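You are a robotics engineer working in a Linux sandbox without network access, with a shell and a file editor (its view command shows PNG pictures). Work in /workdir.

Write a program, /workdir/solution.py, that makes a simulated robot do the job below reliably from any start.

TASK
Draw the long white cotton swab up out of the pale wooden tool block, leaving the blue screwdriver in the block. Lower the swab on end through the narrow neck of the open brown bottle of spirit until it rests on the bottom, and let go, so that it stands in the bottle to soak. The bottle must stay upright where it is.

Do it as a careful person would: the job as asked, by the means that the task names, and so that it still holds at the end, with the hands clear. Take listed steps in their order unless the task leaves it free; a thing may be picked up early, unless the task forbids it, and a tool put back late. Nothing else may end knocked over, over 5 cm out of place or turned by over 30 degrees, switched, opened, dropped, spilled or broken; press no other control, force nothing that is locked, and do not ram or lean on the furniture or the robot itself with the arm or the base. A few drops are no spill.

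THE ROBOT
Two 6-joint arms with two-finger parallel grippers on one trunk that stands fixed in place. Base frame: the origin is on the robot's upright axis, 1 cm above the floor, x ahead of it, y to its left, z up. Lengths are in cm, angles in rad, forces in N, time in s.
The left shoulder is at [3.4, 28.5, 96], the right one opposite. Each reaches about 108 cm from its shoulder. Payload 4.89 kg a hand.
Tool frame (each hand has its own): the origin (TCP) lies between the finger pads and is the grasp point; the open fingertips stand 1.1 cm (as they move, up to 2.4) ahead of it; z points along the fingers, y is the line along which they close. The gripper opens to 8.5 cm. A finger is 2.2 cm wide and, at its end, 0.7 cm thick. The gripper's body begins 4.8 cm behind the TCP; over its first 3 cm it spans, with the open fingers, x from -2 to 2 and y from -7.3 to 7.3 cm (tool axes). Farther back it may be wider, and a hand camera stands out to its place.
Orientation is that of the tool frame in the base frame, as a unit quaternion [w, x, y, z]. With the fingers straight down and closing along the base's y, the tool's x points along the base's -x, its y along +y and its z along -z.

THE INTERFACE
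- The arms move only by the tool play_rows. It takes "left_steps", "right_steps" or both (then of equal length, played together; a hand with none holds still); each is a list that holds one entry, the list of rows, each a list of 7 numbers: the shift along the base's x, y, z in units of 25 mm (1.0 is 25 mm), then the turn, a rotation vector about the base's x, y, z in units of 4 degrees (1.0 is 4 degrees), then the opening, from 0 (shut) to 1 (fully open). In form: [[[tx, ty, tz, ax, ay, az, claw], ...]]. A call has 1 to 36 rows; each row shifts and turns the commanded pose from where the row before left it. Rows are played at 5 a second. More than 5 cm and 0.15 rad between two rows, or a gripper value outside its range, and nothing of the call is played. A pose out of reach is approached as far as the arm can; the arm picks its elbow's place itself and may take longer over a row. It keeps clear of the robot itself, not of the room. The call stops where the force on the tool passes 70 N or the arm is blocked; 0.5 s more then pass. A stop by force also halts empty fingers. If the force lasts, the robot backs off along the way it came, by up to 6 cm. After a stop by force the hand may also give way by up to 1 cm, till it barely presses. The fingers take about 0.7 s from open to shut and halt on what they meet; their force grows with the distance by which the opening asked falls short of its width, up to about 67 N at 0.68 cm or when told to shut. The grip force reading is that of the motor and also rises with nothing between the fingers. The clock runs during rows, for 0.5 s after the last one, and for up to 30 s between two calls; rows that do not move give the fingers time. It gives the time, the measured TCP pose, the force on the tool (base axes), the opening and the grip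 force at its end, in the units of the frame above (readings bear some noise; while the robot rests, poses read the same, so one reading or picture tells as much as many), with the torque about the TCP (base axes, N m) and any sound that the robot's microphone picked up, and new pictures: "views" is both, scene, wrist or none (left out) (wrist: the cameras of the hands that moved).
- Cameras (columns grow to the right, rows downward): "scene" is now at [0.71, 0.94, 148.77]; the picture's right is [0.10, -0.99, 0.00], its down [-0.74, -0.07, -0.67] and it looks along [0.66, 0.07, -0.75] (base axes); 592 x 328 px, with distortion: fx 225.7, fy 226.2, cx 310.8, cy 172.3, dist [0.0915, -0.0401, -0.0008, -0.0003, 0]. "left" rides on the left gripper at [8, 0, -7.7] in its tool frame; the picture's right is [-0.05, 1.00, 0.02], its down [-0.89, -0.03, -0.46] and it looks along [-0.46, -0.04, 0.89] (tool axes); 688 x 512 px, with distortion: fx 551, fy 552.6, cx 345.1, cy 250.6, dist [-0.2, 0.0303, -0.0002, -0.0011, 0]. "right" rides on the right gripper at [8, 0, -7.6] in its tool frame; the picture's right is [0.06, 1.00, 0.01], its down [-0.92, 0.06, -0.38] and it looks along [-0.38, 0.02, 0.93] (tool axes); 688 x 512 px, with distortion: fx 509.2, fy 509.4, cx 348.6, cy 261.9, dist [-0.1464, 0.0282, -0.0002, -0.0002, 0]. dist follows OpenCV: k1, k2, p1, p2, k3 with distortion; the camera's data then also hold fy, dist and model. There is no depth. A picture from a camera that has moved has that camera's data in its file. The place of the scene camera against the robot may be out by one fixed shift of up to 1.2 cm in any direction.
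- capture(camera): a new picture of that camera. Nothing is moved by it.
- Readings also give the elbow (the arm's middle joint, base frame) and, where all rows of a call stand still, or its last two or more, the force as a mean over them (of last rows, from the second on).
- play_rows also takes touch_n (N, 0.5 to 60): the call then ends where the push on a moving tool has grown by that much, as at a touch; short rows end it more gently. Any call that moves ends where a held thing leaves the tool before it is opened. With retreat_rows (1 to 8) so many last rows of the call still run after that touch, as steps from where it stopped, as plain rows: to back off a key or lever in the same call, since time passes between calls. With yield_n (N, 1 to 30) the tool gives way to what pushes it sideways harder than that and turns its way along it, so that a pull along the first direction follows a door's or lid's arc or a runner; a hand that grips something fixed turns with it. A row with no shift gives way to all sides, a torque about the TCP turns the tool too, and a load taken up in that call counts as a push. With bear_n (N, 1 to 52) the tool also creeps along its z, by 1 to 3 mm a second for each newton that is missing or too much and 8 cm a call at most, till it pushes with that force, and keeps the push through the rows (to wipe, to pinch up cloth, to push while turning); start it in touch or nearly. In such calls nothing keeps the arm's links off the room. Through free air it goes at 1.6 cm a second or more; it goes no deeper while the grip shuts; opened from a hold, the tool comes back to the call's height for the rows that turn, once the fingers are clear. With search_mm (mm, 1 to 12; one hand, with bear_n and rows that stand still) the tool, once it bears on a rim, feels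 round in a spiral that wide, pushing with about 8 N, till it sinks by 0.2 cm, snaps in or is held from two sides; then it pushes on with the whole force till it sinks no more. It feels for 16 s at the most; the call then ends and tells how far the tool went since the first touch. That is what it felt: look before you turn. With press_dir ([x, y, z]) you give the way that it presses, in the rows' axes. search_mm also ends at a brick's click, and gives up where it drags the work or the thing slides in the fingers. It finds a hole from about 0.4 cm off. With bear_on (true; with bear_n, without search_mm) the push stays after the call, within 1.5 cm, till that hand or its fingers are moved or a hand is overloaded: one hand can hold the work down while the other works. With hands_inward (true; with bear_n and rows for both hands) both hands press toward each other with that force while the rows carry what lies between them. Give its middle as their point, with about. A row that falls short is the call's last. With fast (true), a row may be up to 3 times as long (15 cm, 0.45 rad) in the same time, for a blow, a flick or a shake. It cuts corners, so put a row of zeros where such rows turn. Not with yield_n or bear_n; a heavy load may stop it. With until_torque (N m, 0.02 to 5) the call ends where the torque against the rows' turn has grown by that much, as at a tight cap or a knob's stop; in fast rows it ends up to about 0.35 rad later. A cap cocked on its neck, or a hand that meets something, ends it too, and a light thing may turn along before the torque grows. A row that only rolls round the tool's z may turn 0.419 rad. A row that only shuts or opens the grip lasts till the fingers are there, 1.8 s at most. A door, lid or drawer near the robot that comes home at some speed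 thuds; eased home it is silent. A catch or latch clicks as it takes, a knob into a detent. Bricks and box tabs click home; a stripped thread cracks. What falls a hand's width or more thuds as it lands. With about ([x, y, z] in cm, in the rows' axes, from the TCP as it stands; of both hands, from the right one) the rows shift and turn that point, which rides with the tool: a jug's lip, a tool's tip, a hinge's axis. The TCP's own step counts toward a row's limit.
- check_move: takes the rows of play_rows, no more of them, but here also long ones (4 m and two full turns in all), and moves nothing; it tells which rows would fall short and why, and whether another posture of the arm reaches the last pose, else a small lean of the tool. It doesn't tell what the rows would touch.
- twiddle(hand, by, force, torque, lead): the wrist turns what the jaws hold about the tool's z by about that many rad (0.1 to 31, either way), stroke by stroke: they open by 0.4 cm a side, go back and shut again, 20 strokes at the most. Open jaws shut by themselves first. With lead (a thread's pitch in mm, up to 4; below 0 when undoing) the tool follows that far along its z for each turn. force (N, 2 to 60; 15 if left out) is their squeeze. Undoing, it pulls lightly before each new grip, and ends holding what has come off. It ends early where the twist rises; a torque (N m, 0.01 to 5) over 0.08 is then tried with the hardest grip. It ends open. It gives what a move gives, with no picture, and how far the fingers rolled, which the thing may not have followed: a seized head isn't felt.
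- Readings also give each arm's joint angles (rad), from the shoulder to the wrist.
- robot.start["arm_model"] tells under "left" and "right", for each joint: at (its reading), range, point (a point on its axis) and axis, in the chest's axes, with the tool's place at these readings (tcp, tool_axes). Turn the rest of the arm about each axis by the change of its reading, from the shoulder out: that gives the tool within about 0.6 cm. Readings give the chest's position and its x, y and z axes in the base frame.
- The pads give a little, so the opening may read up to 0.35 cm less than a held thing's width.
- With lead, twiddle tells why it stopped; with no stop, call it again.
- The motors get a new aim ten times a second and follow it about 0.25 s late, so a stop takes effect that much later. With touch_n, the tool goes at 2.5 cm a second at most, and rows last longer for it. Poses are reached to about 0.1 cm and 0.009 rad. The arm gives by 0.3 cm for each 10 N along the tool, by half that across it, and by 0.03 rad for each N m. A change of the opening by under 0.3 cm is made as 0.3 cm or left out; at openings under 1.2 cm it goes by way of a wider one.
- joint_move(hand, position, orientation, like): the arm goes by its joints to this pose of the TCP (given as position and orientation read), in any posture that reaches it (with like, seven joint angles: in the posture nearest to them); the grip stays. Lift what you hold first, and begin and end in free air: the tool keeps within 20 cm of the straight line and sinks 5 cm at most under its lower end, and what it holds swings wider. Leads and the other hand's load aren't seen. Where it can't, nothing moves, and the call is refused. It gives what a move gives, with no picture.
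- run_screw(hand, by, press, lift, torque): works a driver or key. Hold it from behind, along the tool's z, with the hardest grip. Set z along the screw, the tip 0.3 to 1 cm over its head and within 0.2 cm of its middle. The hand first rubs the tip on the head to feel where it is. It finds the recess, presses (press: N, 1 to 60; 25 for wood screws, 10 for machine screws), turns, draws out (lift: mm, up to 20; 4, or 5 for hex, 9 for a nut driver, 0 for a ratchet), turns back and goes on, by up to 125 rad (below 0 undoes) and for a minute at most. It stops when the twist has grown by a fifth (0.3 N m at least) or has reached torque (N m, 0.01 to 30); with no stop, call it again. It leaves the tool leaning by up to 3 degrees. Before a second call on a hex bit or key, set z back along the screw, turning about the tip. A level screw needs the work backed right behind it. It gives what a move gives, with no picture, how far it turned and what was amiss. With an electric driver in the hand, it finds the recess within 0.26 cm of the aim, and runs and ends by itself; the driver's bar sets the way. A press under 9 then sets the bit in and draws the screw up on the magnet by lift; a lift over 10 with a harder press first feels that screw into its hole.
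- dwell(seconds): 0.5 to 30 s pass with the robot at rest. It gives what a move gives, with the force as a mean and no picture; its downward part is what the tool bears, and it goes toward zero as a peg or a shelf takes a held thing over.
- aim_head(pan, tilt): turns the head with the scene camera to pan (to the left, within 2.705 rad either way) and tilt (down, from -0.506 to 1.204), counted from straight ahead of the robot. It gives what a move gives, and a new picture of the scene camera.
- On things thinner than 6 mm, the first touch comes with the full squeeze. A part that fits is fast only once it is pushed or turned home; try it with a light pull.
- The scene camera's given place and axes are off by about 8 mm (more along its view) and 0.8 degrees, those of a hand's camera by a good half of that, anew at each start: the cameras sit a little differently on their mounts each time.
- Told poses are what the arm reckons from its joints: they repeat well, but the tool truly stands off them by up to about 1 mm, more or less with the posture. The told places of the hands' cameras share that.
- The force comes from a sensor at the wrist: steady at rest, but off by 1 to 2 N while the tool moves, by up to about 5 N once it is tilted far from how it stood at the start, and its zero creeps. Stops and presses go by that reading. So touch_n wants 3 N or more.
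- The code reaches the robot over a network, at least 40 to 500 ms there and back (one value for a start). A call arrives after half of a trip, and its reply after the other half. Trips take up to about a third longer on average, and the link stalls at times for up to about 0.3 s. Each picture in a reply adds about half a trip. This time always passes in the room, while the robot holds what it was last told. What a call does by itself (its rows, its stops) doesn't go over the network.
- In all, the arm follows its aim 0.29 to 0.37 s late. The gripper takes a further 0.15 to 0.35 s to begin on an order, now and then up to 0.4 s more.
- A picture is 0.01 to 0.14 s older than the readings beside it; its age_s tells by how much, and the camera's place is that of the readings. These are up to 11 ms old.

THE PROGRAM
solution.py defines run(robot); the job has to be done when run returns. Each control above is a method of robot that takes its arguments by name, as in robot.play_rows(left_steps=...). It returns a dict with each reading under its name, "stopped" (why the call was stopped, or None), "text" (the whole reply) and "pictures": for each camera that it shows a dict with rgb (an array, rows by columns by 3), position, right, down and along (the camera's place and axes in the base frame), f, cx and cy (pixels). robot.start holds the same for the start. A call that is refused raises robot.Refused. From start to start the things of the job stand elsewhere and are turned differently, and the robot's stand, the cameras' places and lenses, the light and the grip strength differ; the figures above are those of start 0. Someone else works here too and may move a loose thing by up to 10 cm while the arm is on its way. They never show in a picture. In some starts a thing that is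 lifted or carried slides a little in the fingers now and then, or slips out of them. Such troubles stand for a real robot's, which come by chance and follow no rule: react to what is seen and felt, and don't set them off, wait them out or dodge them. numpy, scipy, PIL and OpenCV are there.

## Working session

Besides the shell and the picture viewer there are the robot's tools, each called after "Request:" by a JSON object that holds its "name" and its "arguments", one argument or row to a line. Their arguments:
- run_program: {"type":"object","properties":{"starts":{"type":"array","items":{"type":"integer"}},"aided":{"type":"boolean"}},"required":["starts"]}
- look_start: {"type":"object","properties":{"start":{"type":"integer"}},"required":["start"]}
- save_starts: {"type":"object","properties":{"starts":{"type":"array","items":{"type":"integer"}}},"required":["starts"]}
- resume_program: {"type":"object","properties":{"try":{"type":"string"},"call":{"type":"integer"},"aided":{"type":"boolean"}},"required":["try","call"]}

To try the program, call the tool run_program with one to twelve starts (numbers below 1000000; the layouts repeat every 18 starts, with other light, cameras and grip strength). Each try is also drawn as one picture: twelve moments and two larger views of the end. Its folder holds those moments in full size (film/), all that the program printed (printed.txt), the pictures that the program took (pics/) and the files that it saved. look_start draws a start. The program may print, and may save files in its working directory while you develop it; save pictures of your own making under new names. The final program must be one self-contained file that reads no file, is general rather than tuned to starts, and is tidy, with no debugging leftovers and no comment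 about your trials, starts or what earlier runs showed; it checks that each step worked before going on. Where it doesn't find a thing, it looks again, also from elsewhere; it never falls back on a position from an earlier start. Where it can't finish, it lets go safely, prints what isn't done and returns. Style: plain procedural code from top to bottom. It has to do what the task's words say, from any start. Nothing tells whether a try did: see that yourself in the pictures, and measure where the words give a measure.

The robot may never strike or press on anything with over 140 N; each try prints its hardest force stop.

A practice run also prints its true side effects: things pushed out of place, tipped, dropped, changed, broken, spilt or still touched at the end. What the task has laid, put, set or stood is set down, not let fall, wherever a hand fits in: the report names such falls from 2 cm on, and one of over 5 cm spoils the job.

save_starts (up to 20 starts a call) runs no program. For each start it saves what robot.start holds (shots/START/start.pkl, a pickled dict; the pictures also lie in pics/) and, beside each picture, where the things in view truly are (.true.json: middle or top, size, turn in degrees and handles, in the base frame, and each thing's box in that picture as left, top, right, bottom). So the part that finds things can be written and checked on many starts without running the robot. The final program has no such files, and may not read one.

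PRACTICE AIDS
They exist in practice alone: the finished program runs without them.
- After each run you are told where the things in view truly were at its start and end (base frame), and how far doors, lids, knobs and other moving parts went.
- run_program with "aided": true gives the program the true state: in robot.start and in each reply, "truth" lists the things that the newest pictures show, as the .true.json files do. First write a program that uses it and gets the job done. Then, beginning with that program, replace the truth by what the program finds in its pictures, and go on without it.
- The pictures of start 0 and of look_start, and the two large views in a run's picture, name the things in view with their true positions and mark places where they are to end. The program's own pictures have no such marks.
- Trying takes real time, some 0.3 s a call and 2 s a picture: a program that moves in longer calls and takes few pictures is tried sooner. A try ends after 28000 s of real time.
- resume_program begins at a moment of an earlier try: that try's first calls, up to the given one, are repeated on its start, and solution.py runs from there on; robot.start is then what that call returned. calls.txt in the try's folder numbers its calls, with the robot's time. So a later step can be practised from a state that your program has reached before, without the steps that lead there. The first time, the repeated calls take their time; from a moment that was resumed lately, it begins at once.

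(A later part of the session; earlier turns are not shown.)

```bash
cd /workdir && cat src/30_map.py src/40_bottle.py src/50_swab.py
```

```text
# ---------------------------------------------------------------- the table and what stands on it

def stereo_points(views):
    """Surface points in the first view, from matching it with the others over level planes."""
    first = views[0]
    rows, columns = first.sight.shape
    pixels = np.stack(np.meshgrid(np.arange(0, columns, 2.0), np.arange(0, rows, 2.0)), -1)
    directions = rays(first, pixels)
    greys = [blur(view.tone.mean(-1), 0.7) for view in views]

    def local(image):
        return cv2.blur(image, (7, 7))

    own = sample(greys[0], pixels).astype(float)
    own_mean = local(own)
    own_spread = local(own * own) - own_mean ** 2 + 2e-5
    nearness = np.linspace(1 / 400, 1 / 18, 120)
    scores = np.zeros((len(nearness),) + own.shape, np.float32)
    for score, near in zip(scores, nearness):
        points = at_height(first, directions, first.position[2] - 1 / near)
        for view, grey in zip(views[1:], greys[1:]):
            other = sample(grey, project(view, points)).astype(float)
            mean = local(other)
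            spread = local(other * other) - mean ** 2 + 2e-5
            match = (local(own * other) - own_mean * mean) / (0.5 * (own_spread + spread))
            score += (match - 2 * np.abs(mean - own_mean)) / (len(views) - 1)
    best = scores.argmax(0).clip(1, len(nearness) - 2)
    before, peak, after = (np.take_along_axis(scores, best[None] + k, 0)[0] for k in (-1, 0, 1))
    rival = np.where(np.abs(np.arange(len(nearness))[:, None, None] - best) > 5, scores, -1).max(0)
    good = (peak > 0.7) & (1 - rival > 1.6 * (1 - peak) + 0.02) & (sample(first.sight, pixels) > 0.5)
    planes = np.where(good & (directions[..., 2] < -0.2), best, 0).astype(np.int16)
    cv2.filterSpeckles(planes, 0, 60, 1)
    fine = best + np.clip(0.5 * (after - before) / np.maximum(2 * peak - before - after, 1e-6), -1, 1)
    near = np.interp(fine, np.arange(len(nearness)), nearness)
    return at_height(first, directions, first.position[2] - 1 / near)[planes > 1]


def table_height(points, guess):
    """The height, within 20 cm of the guess, at which most points lie."""
    heights = points[np.abs(points[:, 2] - guess) < 20, 2]
    if len(heights) < 500:
        return None
    counts, edges = np.histogram(heights, np.arange(guess - 20, guess + 20, 0.25))
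    peak = edges[ndimage.gaussian_filter1d(counts.astype(float), 2).argmax()]
    return np.median(heights[np.abs(heights - peak) < 1.5])


def obstacle_columns(points, table):
    """x, y and top of each square centimetre on which something stands."""
    raised = points[points[:, 2] > table + 2]
    cells, cell_of = np.unique(np.rint(raised[:, :2]), axis=0, return_inverse=True)
    columns = [[0.0, 0.0, 0.0]]
    for index, cell in enumerate(cells):
        heights = np.sort(raised[cell_of.ravel() == index, 2])
        if len(heights) >= 3:
            columns.append([*cell, heights[-2]])
    return np.array(columns)


def cut_down(columns, centre, radius, top):
    """The columns, with those around centre no higher than top."""
    near = np.linalg.norm(columns[:, :2] - centre[:2], axis=1) < radius
    return np.column_stack([columns[:, :2], np.where(near, np.minimum(columns[:, 2], top), columns[:, 2])])


def gap_to_columns(spheres, columns):
    aside = np.maximum(cdist(spheres[:, :2], columns[:, :2]) - 0.5, 0)
    above = np.maximum(spheres[:, 2:3] - columns[:, 2], 0)
    return (np.sqrt((aside ** 2 + above ** 2).min(1)) - spheres[:, 3]).min()


def gap_between(spheres, others):
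    return (cdist(spheres[:, :3], others[:, :3]) - spheres[:, 3:] - others[:, 3]).min()


def rod(a, b, radius, count):
    """Spheres (x, y, z, radius) from a to b."""
    return np.column_stack([np.linspace(a, b, count), np.full(count, radius)])


# ---------------------------------------------------------------- seeing the bottle

BOTTLE_HEIGHT = 12.6
# Radius over depth below the mouth, both as fractions of the bottle's height.
BOTTLE_DEPTH = [0.0, 0.14, 0.141, 0.165, 0.166, 0.18, 0.345, 1.0]
BOTTLE_RADIUS = [0.089, 0.089, 0.118, 0.118, 0.089, 0.095, 0.196, 0.196]


def bottle_outline(eye):
    """Outline points and outward normals of a bottle of height 1 with its mouth at the origin."""
    depths = np.union1d(np.linspace(0, 1, 51), BOTTLE_DEPTH)
    radii = np.interp(depths, BOTTLE_DEPTH, BOTTLE_RADIUS)
    toward = unit(eye * [1, 1, 0])
    sideways = np.cross(UP, toward)
    spots = []
    for depth in np.r_[0.01:0.13:0.02, 0.2:0.5:0.025, 0.5:0.97:0.06]:
        lower, radius, upper = np.interp(depth + np.array([0.005, 0, -0.005]), BOTTLE_DEPTH, BOTTLE_RADIUS)
        cosine = (radius + (upper - lower) / 0.01 * (eye[2] + depth)) / (eye @ toward)
        if abs(cosine) < 1:
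            spots += [(depth, radius, sign * np.arccos(cosine)) for sign in (-1, 1)]
    for depth, count in ((0.0, 28), (BOTTLE_DEPTH[2], 28), (BOTTLE_DEPTH[6], 28), (1.0, 20)):
        radius = np.interp(depth, BOTTLE_DEPTH, BOTTLE_RADIUS)
        spots += [(depth, radius, angle) for angle in np.arange(count) * 2 * np.pi / count]
    depth, radius, angle = np.array(spots).T
    outward = np.outer(np.cos(angle), toward) + np.outer(np.sin(angle), sideways)
    points = outward * radius[:, None] - np.outer(depth, UP)
    share = (eye[2] + depths) / (eye[2] + depth[:, None])
    crossing = eye[:2] + share[..., None] * (points - eye)[:, None, :2]
    free = (np.linalg.norm(crossing, axis=-1) - radii).min(1) > -0.004
    normals = unit(np.cross(np.cross(UP, outward), points - eye))
    normals *= np.sign((normals * outward).sum(1))[:, None]
    return points[free], normals[free]


def fit_bottle(view, mouth, height):
    """The mouth's place that lays the outline on the picture's edges, and the share that then fits."""
    share = 0.0
    for reach in (6, 4, 2):
        points, normals = bottle_outline((view.position - mouth) / height)
        points = points * height
        pixels = project(view, mouth + points)
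        across = unit(project(view, mouth + points + 0.05 * normals) - pixels)
        offsets = np.arange(-reach - 1, reach + 1.01, 0.25)
        probes = pixels[:, None] + offsets[:, None] * across[:, None]
        seen = sample(view.sight, probes).min(1) > 0.99
        if seen.sum() < 20:
            return mouth, 0.0
        colours = np.exp(sample(view.tone, probes[seen]))
        step = (colours[:, 8:] - colours[:, :-8]) / colours.mean(1, keepdims=True)
        glass = points[seen, 2] > -0.5 * height
        edge = np.where(glass[:, None], step[..., 1:].mean(-1), np.abs(step).mean(-1))
        found = pixels[seen] + offsets[4:-4][edge.argmax(1), None] * across[seen]
        weight = np.clip(edge.max(1) / 0.15, 0, 1) * np.where(glass, 1, 0.5)

        def misfit(place):
            return ((project(view, place + points[seen]) - found) * across[seen]).sum(1)

        mouth = least_squares(lambda place: np.r_[weight * misfit(place), 0.5 * (place - mouth)],
                              mouth, loss="cauchy", f_scale=0.7).x
        slack = 0.6 + 0.04 * view.focal[0] / np.linalg.norm(mouth - view.position)
        share = np.mean(((np.abs(misfit(mouth)) < slack) & (edge.max(1) > 0.06))[glass])
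    return mouth, share


def bottles_in(view, table):
    """Amber bottles that stand on the table in one picture, each with its mouth, height and fit."""
    rows, columns = view.sight.shape
    pixels = np.stack(np.meshgrid(np.arange(0, columns, 3.0), np.arange(0, rows, 3.0)), -1)
    mouths = at_height(view, rays(view, pixels), table + BOTTLE_HEIGHT)
    cool = np.where(view.sight > 0, blur(view.tone[..., 1:].mean(-1), 1.0), 0)
    scores = np.zeros(pixels.shape[:2])
    for row, column in product(range(0, scores.shape[0], 16), range(0, scores.shape[1], 16)):
        tile = np.s_[row:row + 16, column:column + 16]
        eye = view.position - mouths[tile].mean((0, 1))
        if np.linalg.norm(eye) > 110:
            continue
        points, normals = bottle_outline(eye / BOTTLE_HEIGHT)
        glass = points[:, 2] > -0.5
        points, normals = mouths[tile][:, :, None] + points[glass] * BOTTLE_HEIGHT, normals[glass]
        outside, inside = (sample(cool, project(view, points + gap * normals)) for gap in (0.4, -0.4))
        scores[tile] = (np.tanh((outside - inside) / 0.25) * (np.minimum(outside, inside) > 2.4)).mean(-1)
    peaks = (scores == ndimage.maximum_filter(scores, 11)) & (scores > 0.4)
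    found = []
    for mouth in mouths[peaks][np.argsort(-scores[peaks])[:5]]:
        mouth, share = fit_bottle(view, mouth, BOTTLE_HEIGHT)
        neck = mouth + np.array(list(product((-0.6, 0, 0.6), (-0.6, 0, 0.6), (0, -0.6))))
        amber = np.median(sample(view.tone, project(view, neck)) @ [1, 0, -1])
        scale = (table - view.position[2]) / (mouth[2] - BOTTLE_HEIGHT - view.position[2])
        if share > 0.68 and amber > 0.8 and 0.75 < scale < 1.25:
            found.append(SimpleNamespace(view=view, mouth=view.position + scale * (mouth - view.position),
                                         height=scale * BOTTLE_HEIGHT, share=share))
    return found


# ---------------------------------------------------------------- seeing the swab

HEAD_MIDDLE = 0.6       # from the swab's cotton end to where the cotton is thickest
HEAD_RADIUS = 0.23
STICK_RADIUS = 0.12


def white_heads(view, distance, axes):
    """Pixels and scores of small white blobs that could be a cotton head along one of the axes.

    distance gives, for viewing directions, how far off the head is expected.
    """
    white = np.ascontiguousarray(view.tone.min(-1))
    size = max(0.8, 0.7 * HEAD_RADIUS * view.focal[0] / distance(view.axes[:, 2]))
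    response = (blur(white, size) - blur(white, 2.5 * size)) * view.sight
    pixels = np.argwhere((response == ndimage.maximum_filter(response, 5)) & (response > 0.02))[:, ::-1]
    if not len(pixels):
        return np.zeros((0, 2)), np.zeros(0)
    directions = rays(view, pixels)
    centres = view.position + directions * np.reshape(distance(directions), (-1, 1))
    scores = np.zeros(len(pixels))
    for axis in axes:
        side = unit(np.cross(axis, directions))
        onward = np.cross(directions, side)
        inside = [0.15 * axis, -0.3 * axis, 0.1 * side, -0.1 * side]
        outside = [k * axis + sign * 0.6 * side for k in (0.3, -0.2, -0.8) for sign in (-1, 1)]
        beyond = [HEAD_MIDDLE * axis + 0.55 * onward + k * side for k in (-0.3, -0.15, 0, 0.15, 0.3)]
        inside, outside, beyond = (np.sort([sample(white, project(view, centres + offset)) for offset in offsets], 0)
                                   for offsets in (inside, outside, beyond))
        scores = np.maximum(scores, inside[1] - np.maximum(outside[-2], beyond[-1]))
    tint = np.ptp(sample(view.tone, pixels), axis=-1)
    good = (scores > 0.06) & (tint < 0.5) & (sample(white, pixels) > np.median(white))
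    return pixels[good].astype(float), np.tanh(scores[good] / 0.3)


def head_places(views, heights, axes):
    """Places at the given heights where several views agree on a white head, the likeliest first."""
    spots = []
    for view in views:
        drop = view.position[2] - np.mean(heights)
        spots.append(white_heads(view, lambda d: drop / np.maximum(-d[..., 2], 0.3), axes))
    places = []
    for view, (pixels, _) in zip(views, spots):
        for pixel in pixels:
            points = at_height(view, rays(view, pixel), heights)
            support = []
            for other, (other_pixels, scores) in zip(views, spots):
                apart = np.linalg.norm(project(other, points)[:, None] - other_pixels, axis=-1)
                slack = 2.5 if other.arm is view.arm else 11.0
                support.append((scores * np.exp(-(apart / slack) ** 2)).max(1, initial=0))
            support = np.array(support)
            best = support.sum(0).argmax()
            if (support[:, best] > 0.15).sum() >= 3:
                places.append((support[:, best].sum(), points[best]))
    distinct = []
    for score, point in sorted(places, key=lambda place: -place[0]):
        if all(np.linalg.norm(point - other) > 2 for _, other in distinct):
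            distinct.append((score, point))
    return distinct


def stick_line(view, top, axis, length, slack):
    """The stick that runs down from about top, against axis, as one picture shows it.

    slack is how far to the side it may be at the top and after length. The result has the plane through
    camera and stick (normal), its clarity from 0 to 1, and a point on the ray to each end that is in sight.
    """
    side = unit(np.cross(axis, top - view.position))
    grain = 0.04
    along = np.arange(-1.0, length + 4.0, 0.1)
    half = int((max(slack) * 1.5 + 0.6) / grain)
    spine = top - np.outer(along, axis)
    pixel = np.linalg.norm(spine - view.position, axis=1)[:, None, None] / view.focal[0]
    strip = spine[:, None] + np.outer(np.arange(-half, half + 1) * grain, side)
    near, far = np.maximum(STICK_RADIUS - 1.3 * pixel, 0), STICK_RADIUS + 1.7 * pixel
    probes = [project(view, strip + offset * side) for offset in (-far, -near, near, far)]
    seen = np.minimum(sample(view.sight, probes[0]), sample(view.sight, probes[3])) > 0.99
    a, b, c, d = (ndimage.gaussian_filter1d(sample(view.tone, probe), 1.2, axis=0) for probe in probes)
    ab, bc, cd, ad = (np.linalg.norm(step, axis=-1) for step in (a - b, b - c, c - d, a - d))
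    ridge = np.tanh(np.minimum(np.sqrt(ab * cd), (ab + bc + cd - ad) / 2) / 0.35) * seen

    def columns(at_top, at_end, places):
        offsets = at_top + (at_end - at_top) * places / length
        return np.rint(offsets / grain + half).astype(int).clip(0, 2 * half)

    rows = np.flatnonzero((along > 1.9) & (along < length))
    lines = np.array(list(product(*(np.arange(-room, room + 0.01, grain) for room in slack))))
    sums = ridge[rows, columns(lines[:, :1], lines[:, 1:], along[rows])].sum(1)
    close = (sums >= 0.9 * sums.max()) & (np.abs(lines - lines[sums.argmax()]).max(1) < 0.3)
    at_top, at_end = lines[close].mean(0)
    line = spine + np.outer(at_top + (at_end - at_top) * along / length, side)
    on_line = np.arange(len(along)), columns(at_top, at_end, along)
    ridge, seen = ridge[on_line], seen[on_line]
    stick = SimpleNamespace(view=view, normal=unit(np.cross(line[0] - view.position, line[-1] - line[0])),
                            clarity=ridge[rows].sum() / max(seen[rows].sum(), 25), top=None, end=None)
    last = rows[0] + np.cumsum(ridge[rows[0]:] - 0.5 * stick.clarity).argmax()
    if last + 6 < len(along) and seen[last:last + 6].all():
        stick.end = line[last]
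    white = np.exp(sample(view.tone, project(view, line[:24])).min(-1))
    if seen[:24].all():
        stick.top = line[(white[3:] - white[:-3]).argmax() + 1]
    return stick


def standing_swab(views, points, table):
    """The cotton end of a swab that stands free above something low, such as the block, or None."""
    found = [(1.0, None)]
    for support, head in head_places(views, table + np.arange(11, 19, 0.25), [UP]):
        apart, height = np.linalg.norm(points[:, :2] - head[:2], axis=1), points[:, 2] - table
        crowd = (apart > 2.2) & (apart < 5.5) & (points[:, 2] > head[2] - 1)
        under = height[apart < 3]
        if 12.5 < head[2] - table < 18 and crowd.sum() < 40 and len(under) > 30 and np.median(under) > 2.5:
            top = head + HEAD_MIDDLE * UP
            clarity = sorted(stick_line(view, top, UP, 8, (0.6, 2.0)).clarity for view in views)[-2]
            found.append((support * clarity ** 2, top))
    return max(found, key=lambda entry: entry[0])[1]


def head_near(view, top, axis, slack):
    """Where this picture shows the cotton end that is expected at top, or None."""
    middle = top - HEAD_MIDDLE * axis
    distance = np.linalg.norm(middle - view.position)
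    pixels, scores = white_heads(view, lambda _: distance, [axis])
    if not len(pixels):
        return None
    misses = view.position + distance * rays(view, pixels) - middle
    scores = scores * (np.linalg.norm(misses, axis=1) < slack)
    return top + misses[scores.argmax()] if scores.max() > 0 else None


def swab_between(sticks):
    """Cotton end, axis and largest misfit of the swab that several pictures show."""
    top, misfit = meeting_point([(stick.view.position, stick.top) for stick in sticks])
    normals = np.array([stick.normal for stick in sticks])
    axis = np.linalg.svd(normals)[2][-1]
    return top, axis, max(misfit, 10 * np.abs(normals @ axis).max())
```

```bash
cd /workdir && cat src/60_arms.py; cat devtail.py build.sh
```

```text
# ---------------------------------------------------------------- the arms

def describe_arm(start, hand):
    """Link lengths and camera mount of one arm, and what the program keeps track of for it."""
    model = start["arm_model"][hand]
    points, axes = np.array(model["point"]), np.array(model["axis"])
    flat = points - np.outer((points - points[0]) @ axes[1], axes[1])
    position, tool = pose_of(start, hand)
    camera = start["pictures"][hand]
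    gaze = tool.T @ camera["along"]
    return SimpleNamespace(
        hand=hand, base=points[0] + start["chest position"],
        upper=np.linalg.norm(flat[3] - flat[0]), fore=np.linalg.norm(flat[4] - flat[3]),
        side=(points[6] - points[0]) @ axes[1], wrist=abs((points[6] - points[5]) @ axes[5]),
        tool=abs((model["tcp"] - points[5]) @ axes[6]),
        eye=tool.T @ (camera["position"] - position), pitch=np.arctan2(-gaze[0], gaze[2]),
        camera_error=np.zeros(3), calibrated=False, claw=1.0, held=None)


def arm_shape(arm, pose):
    """Spheres that cover the arm, its hand and a held swab in this pose, and the reach left to spare."""
    position, axes = pose
    centre = position - arm.tool * axes[:, 2]
    span = max(np.linalg.norm((centre - arm.base)[:2]), abs(arm.side))
    across = heading(azimuth_of(centre - arm.base) - np.arcsin(arm.side / span) + np.pi / 2)
    link = unit(np.cross(axes[:, 2], across))
    knuckle = centre - arm.wrist * link
    wrist = knuckle - arm.side * across
    stretch = np.linalg.norm(wrist - arm.base)
    spare = min(arm.upper + arm.fore - 1.2 - stretch, stretch - 25, span - 25)
    if abs(axes[:, 2] @ across) > 0.85 or axes[:, 0] @ link > 0.93:
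        spare = -1.0
    rise = np.arccos(np.clip((arm.upper ** 2 + stretch ** 2 - arm.fore ** 2) / (2 * arm.upper * stretch), -1, 1))
    elbow = arm.base + arm.upper * turn(-rise * across) @ unit(wrist - arm.base)
    half = 4.25 * arm.claw
    finger = np.array([[0, half + 0.3, finger_reach(2 * half) - 1.2, 1.2], [0, half + 0.9, -1.4, 1.5],
                       [0, 2.4 + 0.7 * half, -4.0, 2.2], [0, 4.2 + 0.2 * half, -6.5, 2.3]])
    hand = [finger, finger * [1, -1, 1, 1], [[*arm.eye, 3.0], [5, 0, -10, 3.2], [0, 0, -8, 3.6]]]
    if arm.held is not None:
        hand.append(rod(arm.held.top, arm.held.end, 0.3, 10))
    hand = np.concatenate(hand)
    hand[:, :3] = position + hand[:, :3] @ axes.T
    return np.concatenate([
        hand, rod(position - 12 * axes[:, 2], centre - 2 * axes[:, 2], 4.6, 5),
        rod(centre, knuckle - 2 * link, 4.6, 4), rod(knuckle, wrist + 0.2 * (wrist - knuckle), 4.6, 5),
        rod(wrist, elbow, 5.0, 10)]), spare


def current(job, arm):
    return pose_of(job.reading, arm.hand)


def partner(job, arm):
    return next(other for other in job.arms if other is not arm)


def room_at(job, arm, poses, others=None):
    """The least gap to the things on the table and to other spheres, and the least reach to spare."""
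    shapes = [arm_shape(arm, pose) for pose in poses]
    spare = min(spare for _, spare in shapes)
    if spare < 0:
        return -np.inf, spare
    spheres = np.concatenate([spheres for spheres, _ in shapes])
    gap = gap_to_columns(spheres, job.columns)
    return (gap if others is None else min(gap, gap_between(spheres, others) - 3)), spare


def holds_something(job, arm):
    return 0.1 < job.reading[arm.hand + "_opening"] < 0.8


def play(job, moves, step=3.0, **options):
    """Moves each (arm, pose) of moves on a straight line, by step cm a row. Tells whether all arrived."""
    changes = [pose_change(current(job, arm), pose) for arm, pose in moves]
    count = int(max(max(np.linalg.norm(shift), 25 * np.linalg.norm(rotvec)) for shift, rotvec in changes) / step) + 1
    for done in range(0, count, 34):
        steps = {}
        for (arm, _), (shift, rotvec) in zip(moves, changes):
            row = np.r_[shift / count / 2.5, np.degrees(rotvec) / count / 4, arm.claw].tolist()
            steps[arm.hand + "_steps"] = [[row] * min(34, count - done) + [[0] * 6 + [arm.claw]]]
        job.reading = job.robot.play_rows(**steps, **options)
        for arm in job.arms:
            if arm.held is not None and not holds_something(job, arm):
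                arm.held = None
                raise Setback("the swab slipped out of the fingers")
        if job.reading["stopped"]:
            return False
    return all(np.linalg.norm(current(job, arm)[0] - pose[0]) < 0.6 for arm, pose in moves)


def set_claw(job, arm, claw):
    arm.claw = claw
    job.reading = job.robot.play_rows(**{arm.hand + "_steps": [[[0] * 6 + [claw]] * 4]})


def route(job, arm, goal):
    """Poses that lead to the goal within reach, clear of the things on the table and of the other arm."""
    start = current(job, arm)
    others = arm_shape(partner(job, arm), current(job, partner(job, arm)))[0]
    tightest_end = min(room_at(job, arm, [pose], others)[0] for pose in (start, goal))
    middle = (start[0] + goal[0]) / 2, turn(pose_change(start, goal)[1] / 2) @ start[1]
    outward = heading(azimuth_of(middle[0] - arm.base))
    level = max(start[0][2], goal[0][2])
    ways = [[goal]]
    for lift, back, aside in product((0, 4, 8, 13, 18), (0, 6, 13, 22, 32), (0, -14, 14)):
        first, between, last = (shifted(pose, (level + lift - pose[0][2]) * UP - back * outward)
                                for pose in (start, middle, goal))
        between = shifted(between, aside * np.cross(UP, outward))
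        ways += [[between, goal], [first, between, goal], [between, last, goal], [first, between, last, goal]]
    ways.sort(key=lambda way: sum(np.linalg.norm(b[0] - a[0]) + 1 for a, b in zip([start] + way, way)))
    best, best_gap = None, min(1.0, max(tightest_end, -1) - 0.3)
    for way in ways:
        gap = np.inf
        for a, b in zip([start] + way, way):
            gap = min(gap, room_at(job, arm, poses_between(a, b, 2.0), others)[0])
            if gap <= best_gap:
                break
        if gap > best_gap:
            best, best_gap = way, gap
            if gap >= min(3.5, max(tightest_end, 0) - 0.3):
                break
    return best


def travel(job, arm, goal, views="none"):
    """Takes the hand to the goal through free air."""
    way = route(job, arm, goal)
    if way is None:
        raise Setback(f"there is no free way for the {arm.hand} hand")
    for pose in way:
        step = 3.0 if arm.held is None else 2.0
        if not play(job, [(arm, pose)], step, views=views if pose is goal else "none"):
            raise Setback(f"the {arm.hand} hand was held up on its way")


def look_pose(arm, eye, target):
    """The tool's pose with which its camera looks from eye at target."""
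    gaze = target - eye
    axes = tool_axes(azimuth_of(gaze), np.arctan2(np.hypot(*gaze[:2]), -gaze[2]) - arm.pitch)
    return eye - axes @ arm.eye, axes


def viewpoints(job, arm, target, distances, others):
    """Free poses from which the camera sees target unhidden; merit rates distance, slant and room."""
    ahead = azimuth_of(target - arm.base)
    screens = cut_down(job.columns, target, 4.5, 0)
    found = []
    for swing, slant, distance in product(np.linspace(-0.7, 0.7, 11), (0.45, 0.6, 0.75, 0.9, 1.05), distances):
        eye = target + distance * (np.cos(slant) * UP - np.sin(slant) * heading(ahead + swing))
        pose = look_pose(arm, eye, target + 0.08 * distance * UP)
        gap, spare = room_at(job, arm, [pose], others)
        if gap < 2.5 or spare < 0.5:
            continue
        sight = rod(eye, target - 2 * UP, 0.0, 30)
        if gap_to_columns(sight, screens) > 2 and gap_between(sight[:18], others) > 2:
            merit = min(gap, 6) / 6 - abs(slant - 0.95) - 1.5 * np.log(distance)
            found.append(SimpleNamespace(pose=pose, azimuth=ahead + swing, merit=merit))
    return found


def park(job, arm):
    """Draws the hand up and back to its own side."""
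    azimuth = job.bearing + np.sign(arm.base[1]) * 0.05
    position = arm.base * [1, 1, 0] + 50 * heading(azimuth) + arm.side * heading(azimuth + np.pi / 2)
    travel(job, arm, (position + (job.table + 44) * UP, tool_axes(azimuth, 0.15)))




# ==== development wrapper
import pickle as _pk, time as _time, traceback as _tb
_LOG=[]; _NOTES=[]
def _fmt(x):
    if isinstance(x,np.ndarray): return str(np.round(x,2).tolist()) if x.size<10 else f'<{x.shape}>'
    if isinstance(x,(float,np.floating)): return f'{x:.2f}'
    if isinstance(x,SimpleNamespace):
        if hasattr(x,'tone'): return 'view:'+x.arm.hand
        if hasattr(x,'hand'): return x.hand
        return '{'+' '.join(f'{k}={_fmt(v)}' for k,v in vars(x).items() if k not in('poses','normal'))+'}'
    if isinstance(x,(list,tuple)): return '('+', '.join(_fmt(v) for v in x)+')'
    return str(x)
def _note(t): _NOTES.append(f'[{len(_LOG)-1}] {t}')
_STACK=[]
def _trace(name):
    f=globals()[name]
    def g(*a,**k):
        quiet=any(n in('standing_swab','bottles_in','lying_swab') for n in _STACK)
        _STACK.append(name)
        try: r=f(*a,**k)
        except Setback as e: _note(f'{name} !! {e}'); raise
        finally: _STACK.pop()
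        extra=_fmt(a[1].held) if name=='measure_hold' else _fmt((a[0].mouth,a[0].bottle_height,a[0].table)) if name in('survey','measure_bottle') else ''
        if not quiet: _note(f'{name} -> {_fmt(r)} {extra}')
        if name in('measure_swab','measure_hold','measure_bottle','lower_to_bottom','enter_neck','plan_grip','take_swab'):
            _LOG[-1].setdefault('ev',[]).append((name,dict(vars(r)) if name=='measure_swab' else _fmt(r),a[0].mouth,[(x.hand,dict(vars(x.held))) for x in a[0].arms if x.held is not None]))
        return r
    globals()[name]=g
for _n in 'camera_error bottles_in fit_bottle standing_swab lying_swab survey plan_grip head_near stick_line swab_between measure_swab take_swab measure_bottle measure_hold centre_over_mouth enter_neck lower_to_bottom let_go'.split():
    if _n in globals(): _trace(_n)
class _Proxy:
    def __init__(s,r): s._r=r; s.start=r.start; s.Refused=r.Refused; _LOG.append({k:v for k,v in r.start.items() if k!='pictures'})
    def __getattr__(s,n):
        def call(**k):
            r=getattr(s._r,n)(**k)
            e={a:b for a,b in r.items() if a!='pictures'}; e['pics']={c:np.array(p['position']) for c,p in r.get('pictures',{}).items()}; e['in']=list(_STACK); _LOG.append(e)
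            known=('clock','left','right','chest','head pan')
            odd=[l for l in r['text'].split('\n') if not l.startswith(known)]
            if r['stopped'] or odd: _note(f"t={r['clock']} STOP {r['stopped']} {odd} {[(r[h+'_opening'],r[h+'_ft_force']) for h in HANDS]}")
            return r
        return call
_run=run
def run(robot):
    t=_time.process_time()
    try: _run(_Proxy(robot))
    except Exception: _note(_tb.format_exc()); raise
    finally:
        _note(f'cpu {_time.process_time()-t:.0f}')
        _pk.dump(_LOG,open('log.pkl','wb')); open('notes.txt','w').write('\n'.join(_NOTES)+'\n')
cd /workdir; cat src/*.py > solution.py; [ "$1" = final ] || cat devtail.py >> solution.py; python3 -c "import solution"
```

```bash
cd /workdir && cat src/70_steps.py
```

```text
# ---------------------------------------------------------------- looking the table over

def stereo_views(job, focus):
    """Three pictures of the table around focus from each hand, taken a few centimetres apart."""
    ahead = heading(azimuth_of(focus))
    poses = []
    for arm in job.arms:
        aside = np.sign(arm.base[1]) * np.cross(UP, ahead)
        eye, target = focus - 41 * ahead + 18 * aside + 52 * UP, focus + 5 * aside
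        home = arm.base * [1, 1, 0] + 45 * heading(azimuth_of(focus - arm.base)) + (focus[2] + 46) * UP
        options = (look_pose(arm, place, target) for place in np.linspace(eye, home, 30))
        poses.append(next((pose for pose in options if arm_shape(arm, pose)[1] > 3), look_pose(arm, home, target)))
    order = 1 if azimuth_of(focus) > azimuth_of(sum(current(job, arm)[0] for arm in job.arms)) else -1
    views = {}
    for arm, pose in list(zip(job.arms, poses))[::order]:
        travel(job, arm, pose, views="wrist")
        views[arm.hand] = [make_view(arm, job.reading)]
    for axis in (0, 1):
        moves = [(arm, shifted(pose, 4 * views[arm.hand][0].axes[:, axis] * (-1 if axis else np.sign(arm.base[1]))))
                 for arm, pose in zip(job.arms, poses)]
        play(job, moves, step=1.5, views="wrist")
        for arm in job.arms:
            views[arm.hand].append(make_view(arm, job.reading))
    for arm in job.arms:
        if not arm.calibrated:
            arm.camera_error, arm.calibrated = camera_error(views[arm.hand], job.reading[arm.hand + "_opening"]), True
            for view in views[arm.hand]:
                view.position = view.position + view.axes @ arm.camera_error
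    return [views[arm.hand] for arm in job.arms]


def note_bottle(job, mouth):
    """Records where the bottle's mouth is, and its body among the obstacles."""
    if job.mouth is not None:
        job.columns = cut_down(job.columns, job.mouth, 4.5, 0)
    job.mouth = mouth
    body = [mouth + 2 * heading(angle) - 4.5 * UP for angle in np.arange(0, 6.2, 0.5)]
    job.columns = np.concatenate([cut_down(job.columns, mouth, 4.5, 0), body, [mouth]])


def survey(job):
    """Maps the table and finds bottle and swab, looking farther afield until both are seen well."""
    for arm in job.arms:
        arm.claw = 1.0
    ahead = heading(job.bearing)
    foci = [(92 + far) * ahead + aside * np.cross(UP, ahead)
            for far, aside in ((0, 0), (4, -26), (4, 22), (-14, -8), (14, -4))]
    points, sightings, swab, visited = np.zeros((0, 3)), [], None, []
    while foci and len(visited) < 6:
        visited.append(foci.pop(0))
        triples = stereo_views(job, visited[-1] + job.table * UP)
        views = sum(triples, [])
        points = np.concatenate([points] + [stereo_points(triple) for triple in triples])
        job.table = table_height(points, job.table) or job.table
        job.columns, job.mouth = obstacle_columns(points, job.table), None
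        seen = [bottle for view in views for bottle in bottles_in(view, job.table)]
        groups = [[b for b in seen if np.linalg.norm(b.mouth - a.mouth) < 2.5] for a in seen]
        if any(len(group) > 1 for group in groups):
            sightings = max(groups, key=lambda group: sum(bottle.share for bottle in group))
        top = standing_swab(views, points, job.table)
        if top is not None:
            swab = SimpleNamespace(top=top, axis=UP)
        if sightings:
            note_bottle(job, np.median([bottle.mouth for bottle in sightings], axis=0))
            job.bottle_height = np.median([bottle.height for bottle in sightings])
        if sightings and swab is not None:
            places = [place * [1, 1, 0] for place in (job.mouth, swab.top)]
            foci = [place for place in places if cdist([place], visited).min() > 30]
            if not foci:
                job.bearing = azimuth_of(job.mouth + swab.top)
                return swab
    raise Setback("the swab was not found" if sightings else "the bottle was not found")


# ---------------------------------------------------------------- taking the swab

HOVER = 2.5             # height of the swab's lower end over the mouth before it goes in
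CLAW_AROUND_SWAB = 0.4


def planned_hold(tilt, length):
    """Both ends, in the tool frame, of a swab whose head is gripped near the fingertips."""
    axis = tool_axes(0, tilt).T @ UP
    top = np.array([0.1, 0.0, 1.4]) + HEAD_MIDDLE * axis
    return SimpleNamespace(top=top, end=top - length * axis)


def hold_pose(held, end, axis, azimuth):
    """The tool's pose that puts the held swab's lower end at end, with the swab along axis."""
    level = tool_axes(0, 0)
    axes = turn_between(UP, axis) @ turn(azimuth * UP) @ turn_between(level @ unit(held.top - held.end), UP) @ level
    return end - axes @ held.end, axes


def best_azimuth(job, arm, held, stations):
    """Merit and azimuth of the best way to turn the hand while the swab passes stations (end, axis)."""
    ahead = azimuth_of(stations[0][0] - arm.base)
    bare = SimpleNamespace(**{**vars(arm), "held": None, "claw": CLAW_AROUND_SWAB})
    around = SimpleNamespace(columns=cut_down(job.columns, stations[0][0], 4.0, job.table + 4))
    options = [(-np.inf, ahead)]
    for swing in np.linspace(-0.9, 0.9, 13):
        gap, spare = room_at(around, bare, [hold_pose(held, *station, ahead + swing) for station in stations])
        if gap > 0.5:
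            options.append((2 * np.log(min(gap, 4.5)) + 0.12 * min(spare, 9) - 0.5 * swing ** 2, ahead + swing))
    return max(options)


def bottle_stations(job):
    return [(job.mouth + (HOVER + 0.5) * UP, UP), (job.mouth - job.bottle_height * UP, UP)]


def plan_grip(job, arms, swab):
    """The hand, hold and poses with the most room both at the block and at the bottle."""
    length = (swab.top[2] - job.table - 0.6) / swab.axis[2]
    foot = swab.top - length * swab.axis
    upright = foot + 1.7 * (swab.axis - UP) + 0.4 * UP
    raised = upright + (job.mouth[2] + HOVER + 0.5 - upright[2]) * UP
    stations = [(foot + 5 * swab.axis, swab.axis), (foot, swab.axis), (upright, UP), (raised, UP)]
    plans = []
    for arm, tilt in product(arms, np.radians(np.arange(20, 61, 5))):
        held = planned_hold(tilt, length)
        merit, azimuth = best_azimuth(job, arm, held, stations)
        merit += best_azimuth(job, arm, held, bottle_stations(job))[0] - 2.2 * tilt ** 2
        poses = [hold_pose(held, *station, azimuth) for station in stations]
        plans.append(SimpleNamespace(merit=merit, arm=arm, held=held, poses=poses))
    plan = max(plans, key=lambda plan: plan.merit)
    if plan.merit == -np.inf:
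        raise Setback("neither hand has room to take the swab to the bottle")
    return plan


def measure_swab(job, arm, swab):
    """The swab's cotton end and axis from close pictures, taken from several sides."""
    other = partner(job, arm)
    options = viewpoints(job, arm, swab.top - 4 * swab.axis, (23, 27, 32, 38), arm_shape(other, current(job, other))[0])
    sticks, tried = [], []
    while options and len(tried) < 5:
        def merit(option):
            sides = [seen.azimuth for seen in tried] or [np.mean([each.azimuth for each in options])]
            return option.merit + 3 * min(0.9, *(abs(option.azimuth - side) for side in sides))

        tried.append(max(options, key=merit))
        options = [option for option in options if option is not tried[-1]]
        travel(job, arm, tried[-1].pose, views="wrist")
        view = make_view(arm, job.reading)
        top = head_near(view, swab.top, swab.axis, 2.5)
        stick = None if top is None else stick_line(view, top, swab.axis, 10, (0.3, 2.4))
        if stick is not None and stick.clarity > 0.3 and stick.top is not None:
            sticks.append(stick)
        elif len(tried) - len(sticks) > 1:
            break
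        for group in combinations(sticks[:-1], 2):
            top, axis, misfit = swab_between([*group, sticks[-1]])
            if misfit < 0.25:
                return SimpleNamespace(top=top, axis=axis * np.sign(axis @ swab.axis))
    raise Setback("the swab was not seen clearly from close by")


def take_swab(job, swab):
    """Grips the swab by its upper end and draws it up out of the block. Gives the arm that holds it."""
    arm = plan_grip(job, job.arms, swab).arm
    park(job, partner(job, arm))
    swab = measure_swab(job, arm, swab)
    plan = plan_grip(job, [arm], swab)
    above, grip, upright, raised = plan.poses
    arm.claw = CLAW_AROUND_SWAB
    travel(job, arm, above, views="wrist")
    if head_near(make_view(arm, job.reading), swab.top, swab.axis, 0.6) is None:
        raise Setback("the swab is no longer where it was seen")
    job.columns = cut_down(job.columns, swab.top, 3.5, job.table + 4)
    job.way_out = arm, above
    if not play(job, [(arm, grip)], step=0.5, touch_n=6):
        raise Setback("the fingers met something beside the swab")
    set_claw(job, arm, 0.0)
    if not holds_something(job, arm):
        raise Setback("the fingers missed the swab")
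    arm.held = plan.held
    if not (play(job, [(arm, upright)], step=0.6) and play(job, [(arm, raised)], step=1.0)):
        raise Setback("the swab did not come free")
    job.way_out = None
    return arm


# ---------------------------------------------------------------- standing it in the bottle

def both_views(job):
    play(job, [(arm, current(job, arm)) for arm in job.arms], views="wrist")
    return [make_view(arm, job.reading) for arm in job.arms]


def mouth_near(job, view, mouth, slack):
    """Where this picture shows the mouth that is expected at mouth, or None."""
    found, share = fit_bottle(view, mouth, job.bottle_height)
    miss = np.cross(found - mouth, unit(mouth - view.position))
    return found if share > 0.55 and np.linalg.norm(miss) < slack else None


def measure_bottle(job, arm, shunned):
    """Finds the mouth with both cameras and leaves the free hand watching it from the side.

    Gives the azimuth for the hand with the swab, and the mouth as the watching camera sees it.
    """
    watcher = partner(job, arm)
    for _ in range(4):
        merit, azimuth = best_azimuth(job, arm, arm.held, bottle_stations(job))
        if merit == -np.inf:
            raise Setback("there is no room for the hand over the bottle")
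        target = job.mouth - 2 * UP
        own = [option for option in viewpoints(job, arm, target, (26, 30, 35, 42), arm_shape(watcher, current(job, watcher))[0])
               if (option.pose[0] + option.pose[1] @ arm.held.end)[2] > job.mouth[2] + 2]
        if not own:
            raise Setback("the hand with the swab cannot get a sight of the bottle")
        own = max(own, key=lambda option: option.merit - 2 * abs(option.azimuth - azimuth))
        travel(job, arm, own.pose)
        poses = [own.pose] + [hold_pose(arm.held, *station, azimuth) for station in bottle_stations(job)]
        others = np.concatenate([arm_shape(arm, pose)[0] for pose in poses])
        options = viewpoints(job, watcher, job.mouth + 2 * UP, (30, 35, 41, 48, 56, 65, 75), others)
        if not options:
            raise Setback("the free hand cannot get a sight of the bottle")
        side = max(options, key=lambda option: option.merit + 3 * min(abs(option.azimuth - azimuth), 1.1)
                   - sum(np.exp(-np.linalg.norm(option.pose[0] - place) / 8) for place in shunned))
        travel(job, watcher, side.pose)
        seen = {}
        for view in both_views(job):
            bottles = bottles_in(view, job.mouth[2] - job.bottle_height)
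            if bottles:
                seen[view.arm.hand] = max(bottles, key=lambda bottle: bottle.share)
        if not seen:
            break
        expected = job.mouth
        if len(seen) == 2:
            mouth, misfit = meeting_point([(bottle.view.position, bottle.mouth) for bottle in seen.values()])
            if misfit < 0.8:
                watched = seen[watcher.hand]
                gaze = unit(watched.mouth - watched.view.position)
                note_bottle(job, watched.view.position + gaze * ((mouth - watched.view.position) @ gaze))
                if np.linalg.norm(job.mouth - expected) < 3:
                    return azimuth
                continue
        note_bottle(job, next(iter(seen.values())).mouth)
        shunned.append(side.pose[0])
    raise Setback("the bottle was not seen clearly from close by")


def measure_hold(job, arm, views):
    """Updates where the held swab's ends are in the tool frame. Tells whether both cameras saw it."""
    position, axes = current(job, arm)
    top, end = position + axes @ arm.held.top, position + axes @ arm.held.end
    length = np.linalg.norm(top - end)
    sticks = [stick_line(view, top, unit(top - end), length - 1.5, (1.0, 4.0)) for view in views]
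    if any(stick.clarity < 0.2 or (stick.end is None and stick.view.arm is not arm) for stick in sticks):
        return False

    def misfit(shifts):
        ends = np.array([top, end]) + shifts.reshape(2, 3)
        errors = [0.05 * shifts, [np.linalg.norm(ends[0] - ends[1]) - length]]
        for stick in sticks:
            errors.append((ends - stick.view.position) @ stick.normal)
            if stick.view.arm is not arm:
                gaze = unit(stick.end - stick.view.position)
                errors.append([(ends[1] - stick.end) @ np.cross(stick.normal, gaze)])
        return np.concatenate(errors)

    shifts = least_squares(misfit, np.zeros(6)).x.reshape(2, 3) @ axes
    arm.held = SimpleNamespace(top=arm.held.top + shifts[0], end=arm.held.end + shifts[1])
    return True


def centre_over_mouth(job, arm, azimuth):
    """Brings the swab upright over the mouth. Tells whether the pictures confirm that it is there."""
    for _ in range(5):
        aim = job.mouth + HOVER * UP
        travel(job, arm, hold_pose(arm.held, aim, UP, azimuth))
        views = both_views(job)
        watching = next(view for view in views if view.arm is not arm)
        if mouth_near(job, watching, job.mouth, 0.25) is None or not measure_hold(job, arm, views):
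            return False
        position, axes = current(job, arm)
        miss, axis = position + axes @ arm.held.end - aim, axes @ unit(arm.held.top - arm.held.end)
        if np.linalg.norm(miss) < 0.6 and np.linalg.norm(axis[:2]) < 0.05:
            return True
    return False


def enter_neck(job, arm, azimuth):
    """Lowers the swab's end through the neck. Tells whether it went in; if not, it is raised again."""
    over = hold_pose(arm.held, job.mouth + HOVER * UP, UP, azimuth)
    job.way_out = arm, over
    play(job, [(arm, shifted(over, -1.2 * UP))], step=0.5)
    if play(job, [(arm, shifted(over, -(HOVER + 4) * UP))], step=0.3, touch_n=4):
        position, axes = current(job, arm)
        top = position + axes @ arm.held.top
        views = both_views(job)
        watching = next(view for view in views if view.arm is not arm)
        sticks = [stick_line(view, top, UP, top[2] - job.mouth[2] - 1, (1.0, 3.0)) for view in views]
        if mouth_near(job, watching, job.mouth, 0.4) is not None and all(
                abs((job.mouth - stick.view.position) @ stick.normal) < 1.0 for stick in sticks if stick.clarity > 0.2):
            return True
    play(job, [(arm, over)], step=1.0)
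    job.way_out = None
    return False


def lower_to_bottom(job, arm):
    """Lowers the swab until it is felt to bear on the bottom, then eases the push off."""
    position, axes = current(job, arm)
    free = job.reading[arm.hand + "_ft_force"][2]
    bottom = job.mouth[2] - 0.968 * job.bottle_height
    down = (position + axes @ arm.held.end)[2] - bottom
    fingers = min((position + axes @ [x, 0, finger_reach(0)])[2] for x in (-1.1, 1.1)) - job.mouth[2]
    deepest = min(down + 1.0, fingers + 0.2)
    for depth, step in ((deepest - 4.0, 0.5), (deepest - 1.8, 0.25), (deepest, 0.08), (deepest, 0.08)):
        play(job, [(arm, (position - depth * UP, axes))], step=step, touch_n=3)
        push = job.reading[arm.hand + "_ft_force"][2] - free
        if push > 2:
            break
    left = (current(job, arm)[0] + axes @ arm.held.end)[2] - bottom
    if left > (3.0 if push > 2 else 1.0):
        raise Setback("the swab did not reach the bottom")


def let_go(job, arm):
    """Opens the fingers and lifts them off. Tells whether the swab is then seen standing in the bottle."""
    position, axes = current(job, arm)
    top = position + axes @ arm.held.top
    arm.held = None
    set_claw(job, arm, 0.5)
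    play(job, [(arm, (position + 7 * UP, axes))], step=1.0)
    job.way_out = None
    job.columns = np.concatenate([job.columns, [top]])
    watching = next(view for view in both_views(job) if view.arm is not arm)
    return mouth_near(job, watching, job.mouth, 1.0) is not None and head_near(watching, top, UP, 2.2) is not None


def stand_in_bottle(job, arm):
    shunned = []
    for _ in range(5):
        azimuth = measure_bottle(job, arm, shunned)
        if centre_over_mouth(job, arm, azimuth) and enter_neck(job, arm, azimuth):
            lower_to_bottom(job, arm)
            if not let_go(job, arm):
                raise Setback("the swab was not seen standing in the bottle")
            return
        shunned.append(current(job, partner(job, arm))[0])
    raise Setback("the swab could not be led into the neck")


# ---------------------------------------------------------------- the job

def back_off(job):
    if job.way_out is not None:
        arm, pose = job.way_out
        job.way_out = None
        if arm.held is None:
            set_claw(job, arm, CLAW_AROUND_SWAB)
        play(job, [(arm, pose)], step=1.0)


def run(robot):
    arms = [describe_arm(robot.start, hand) for hand in HANDS]
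    middle = np.mean([pose_of(robot.start, hand)[0] for hand in HANDS], axis=0)
    job = SimpleNamespace(robot=robot, reading=robot.start, arms=arms, bearing=azimuth_of(middle),
                          table=middle[2] - 29, columns=np.zeros((1, 3)), mouth=None, way_out=None)
    play(job, [(arm, shifted(current(job, arm), (middle[2] + 12 - current(job, arm)[0][2]) * UP)) for arm in arms])
    for _ in range(2):
        try:
            swab = survey(job)
            if np.linalg.norm((swab.top - job.mouth)[:2]) > 3:
                stand_in_bottle(job, take_swab(job, swab))
            print("The swab stands in the bottle.")
            break
        except Setback as setback:
            print(f"Setback: {setback}.")
            back_off(job)
            if any(arm.held is not None for arm in arms):
                return
    for arm in arms:
        park(job, arm)
```

```bash
cd /workdir && ls runs/007_start0 && cut -c1-260 runs/007_start0/notes.txt | head -90; cat runs/007_start0/calls.txt | cut -c1-150 | head -50
```

```text
calls.txt
film
film.png
log.pkl
notes.txt
pics
printed.txt
solution.py
[5] camera_error -> [-0.2, 0.09, -0.02] 
[5] camera_error -> [-0.34, 0.3, -1.17] 
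[5] bottles_in -> ({view=view:left mouth=[83.64, -13.66, 90.46] height=12.72 share=1.00}) 
[5] bottles_in -> ({view=view:left mouth=[83.59, -13.61, 90.49] height=12.76 share=1.00}) 
[5] bottles_in -> ({view=view:left mouth=[83.61, -13.64, 90.46] height=12.73 share=0.97}) 
[5] bottles_in -> ({view=view:right mouth=[83.65, -14.28, 90.69] height=12.96 share=1.00}) 
[5] bottles_in -> ({view=view:right mouth=[83.68, -14.26, 90.67] height=12.93 share=1.00}) 
[5] bottles_in -> ({view=view:right mouth=[83.69, -14.23, 90.67] height=12.93 share=0.98}) 
[5] standing_swab -> [91.12, 3.98, 93.08] 
[5] survey -> {top=[91.12, 3.98, 93.08] axis=[0.0, 0.0, 1.0]} ([83.64, -13.95, 90.58], 12.85, 77.73)
[5] plan_grip -> {merit=6.63 arm=left held={top=[-0.32, 0.0, 0.98] end=[10.11, 0.0, 11.41]}} 
[7] head_near -> [91.09, 3.81, 93.31] 
[7] stick_line -> {view=view:left clarity=0.98 top=[91.11, 3.82, 93.21] end=None} 
[8] head_near -> [91.18, 3.78, 93.22] 
[8] stick_line -> {view=view:left clarity=1.00 top=[91.18, 3.74, 93.12] end=None} 
[9] head_near -> [91.25, 3.83, 93.21] 
[9] stick_line -> {view=view:left clarity=0.96 top=[91.27, 3.76, 93.11] end=None} 
[9] swab_between -> ([91.16, 3.74, 93.15], [0.08, -0.11, 0.99], 0.02) 
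[9] measure_swab -> {top=[91.16, 3.74, 93.15] axis=[0.08, -0.11, 0.99]} 
[9] plan_grip -> {merit=6.62 arm=left held={top=[-0.32, 0.0, 0.98] end=[10.26, 0.0, 11.56]}} 
[10] head_near -> [91.18, 3.73, 93.2] 
[14] take_swab -> left 
[17] bottles_in -> ({view=view:left mouth=[83.7, -13.78, 90.46] height=12.72 share=0.88}) 
[17] bottles_in -> ({view=view:right mouth=[83.69, -14.78, 90.62] height=12.88 share=0.98}) 
[17] measure_bottle -> -0.62 ([84.12, -14.03, 90.04], 12.85, 77.73)
[19] fit_bottle -> ([83.66, -14.84, 90.64], 0.94) 
[19] stick_line -> {view=view:left clarity=0.93 top=None end=None} 
[19] stick_line -> {view=view:right clarity=0.80 top=[84.1, -14.09, 106.75] end=[84.21, -14.18, 91.65]} 
[19] measure_hold -> True {top=[0.28, 0.06, 1.57] end=[10.77, 0.05, 12.25]}
[21] fit_bottle -> ([83.67, -14.83, 90.63], 0.92) 
[21] stick_line -> {view=view:left clarity=0.96 top=None end=None} 
[21] stick_line -> {view=view:right clarity=0.79 top=[84.13, -14.02, 107.65] end=[84.22, -14.03, 92.55]} 
[21] measure_hold -> True {top=[0.31, 0.06, 1.59] end=[10.79, 0.05, 12.28]}
[21] centre_over_mouth -> True 
[24] stick_line -> {view=view:left clarity=0.97 top=None end=None} 
[24] stick_line -> {view=view:right clarity=0.73 top=[83.72, -13.81, 100.21] end=[84.26, -14.13, 89.11]} 
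[24] fit_bottle -> ([83.65, -14.85, 90.65], 0.92) 
[24] enter_neck -> True 
[27] t=82.0 STOP stopped in row 18 (left hand): the force on the tool changed by as much as was asked; the commanded pose now lies on the row's line, as far along as the tool got ["stopped in row 18 (left hand): the force on the tool changed by as much as was 
[28] t=83.9 STOP stopped in row 5 (left hand): the force on the tool changed by as much as was asked; the commanded pose now lies on the row's line, as far along as the tool got ["stopped in row 5 (left hand): the force on the tool changed by as much as was as
[28] lower_to_bottom -> None 
[31] fit_bottle -> ([83.69, -14.8, 90.61], 0.92) 
[31] head_near -> [83.9, -13.7, 92.57] 
[31] let_go -> True 
[33] cpu 10
1 2.0 s play_rows
2 4.2 s play_rows
3 6.4 s play_rows
4 8.4 s play_rows
5 10.8 s play_rows
6 21.1 s play_rows
7 24.7 s play_rows
8 27.9 s play_rows
9 30.1 s play_rows
10 33.2 s play_rows
11 36.6 s play_rows
12 39.0 s play_rows
13 41.5 s play_rows
14 45.7 s play_rows
15 49.1 s play_rows
16 52.6 s play_rows
17 54.0 s play_rows
18 57.8 s play_rows
19 59.1 s play_rows
20 60.9 s play_rows
21 62.3 s play_rows
22 64.5 s play_rows
23 69.3 s play_rows
24 70.6 s play_rows
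25 74.4 s play_rows
26 77.3 s play_rows
27 82.0 s play_rows
28 83.9 s play_rows
29 86.3 s play_rows
30 89.1 s play_rows
31 90.4 s play_rows
32 95.8 s play_rows
33 99.1 s play_rows
```

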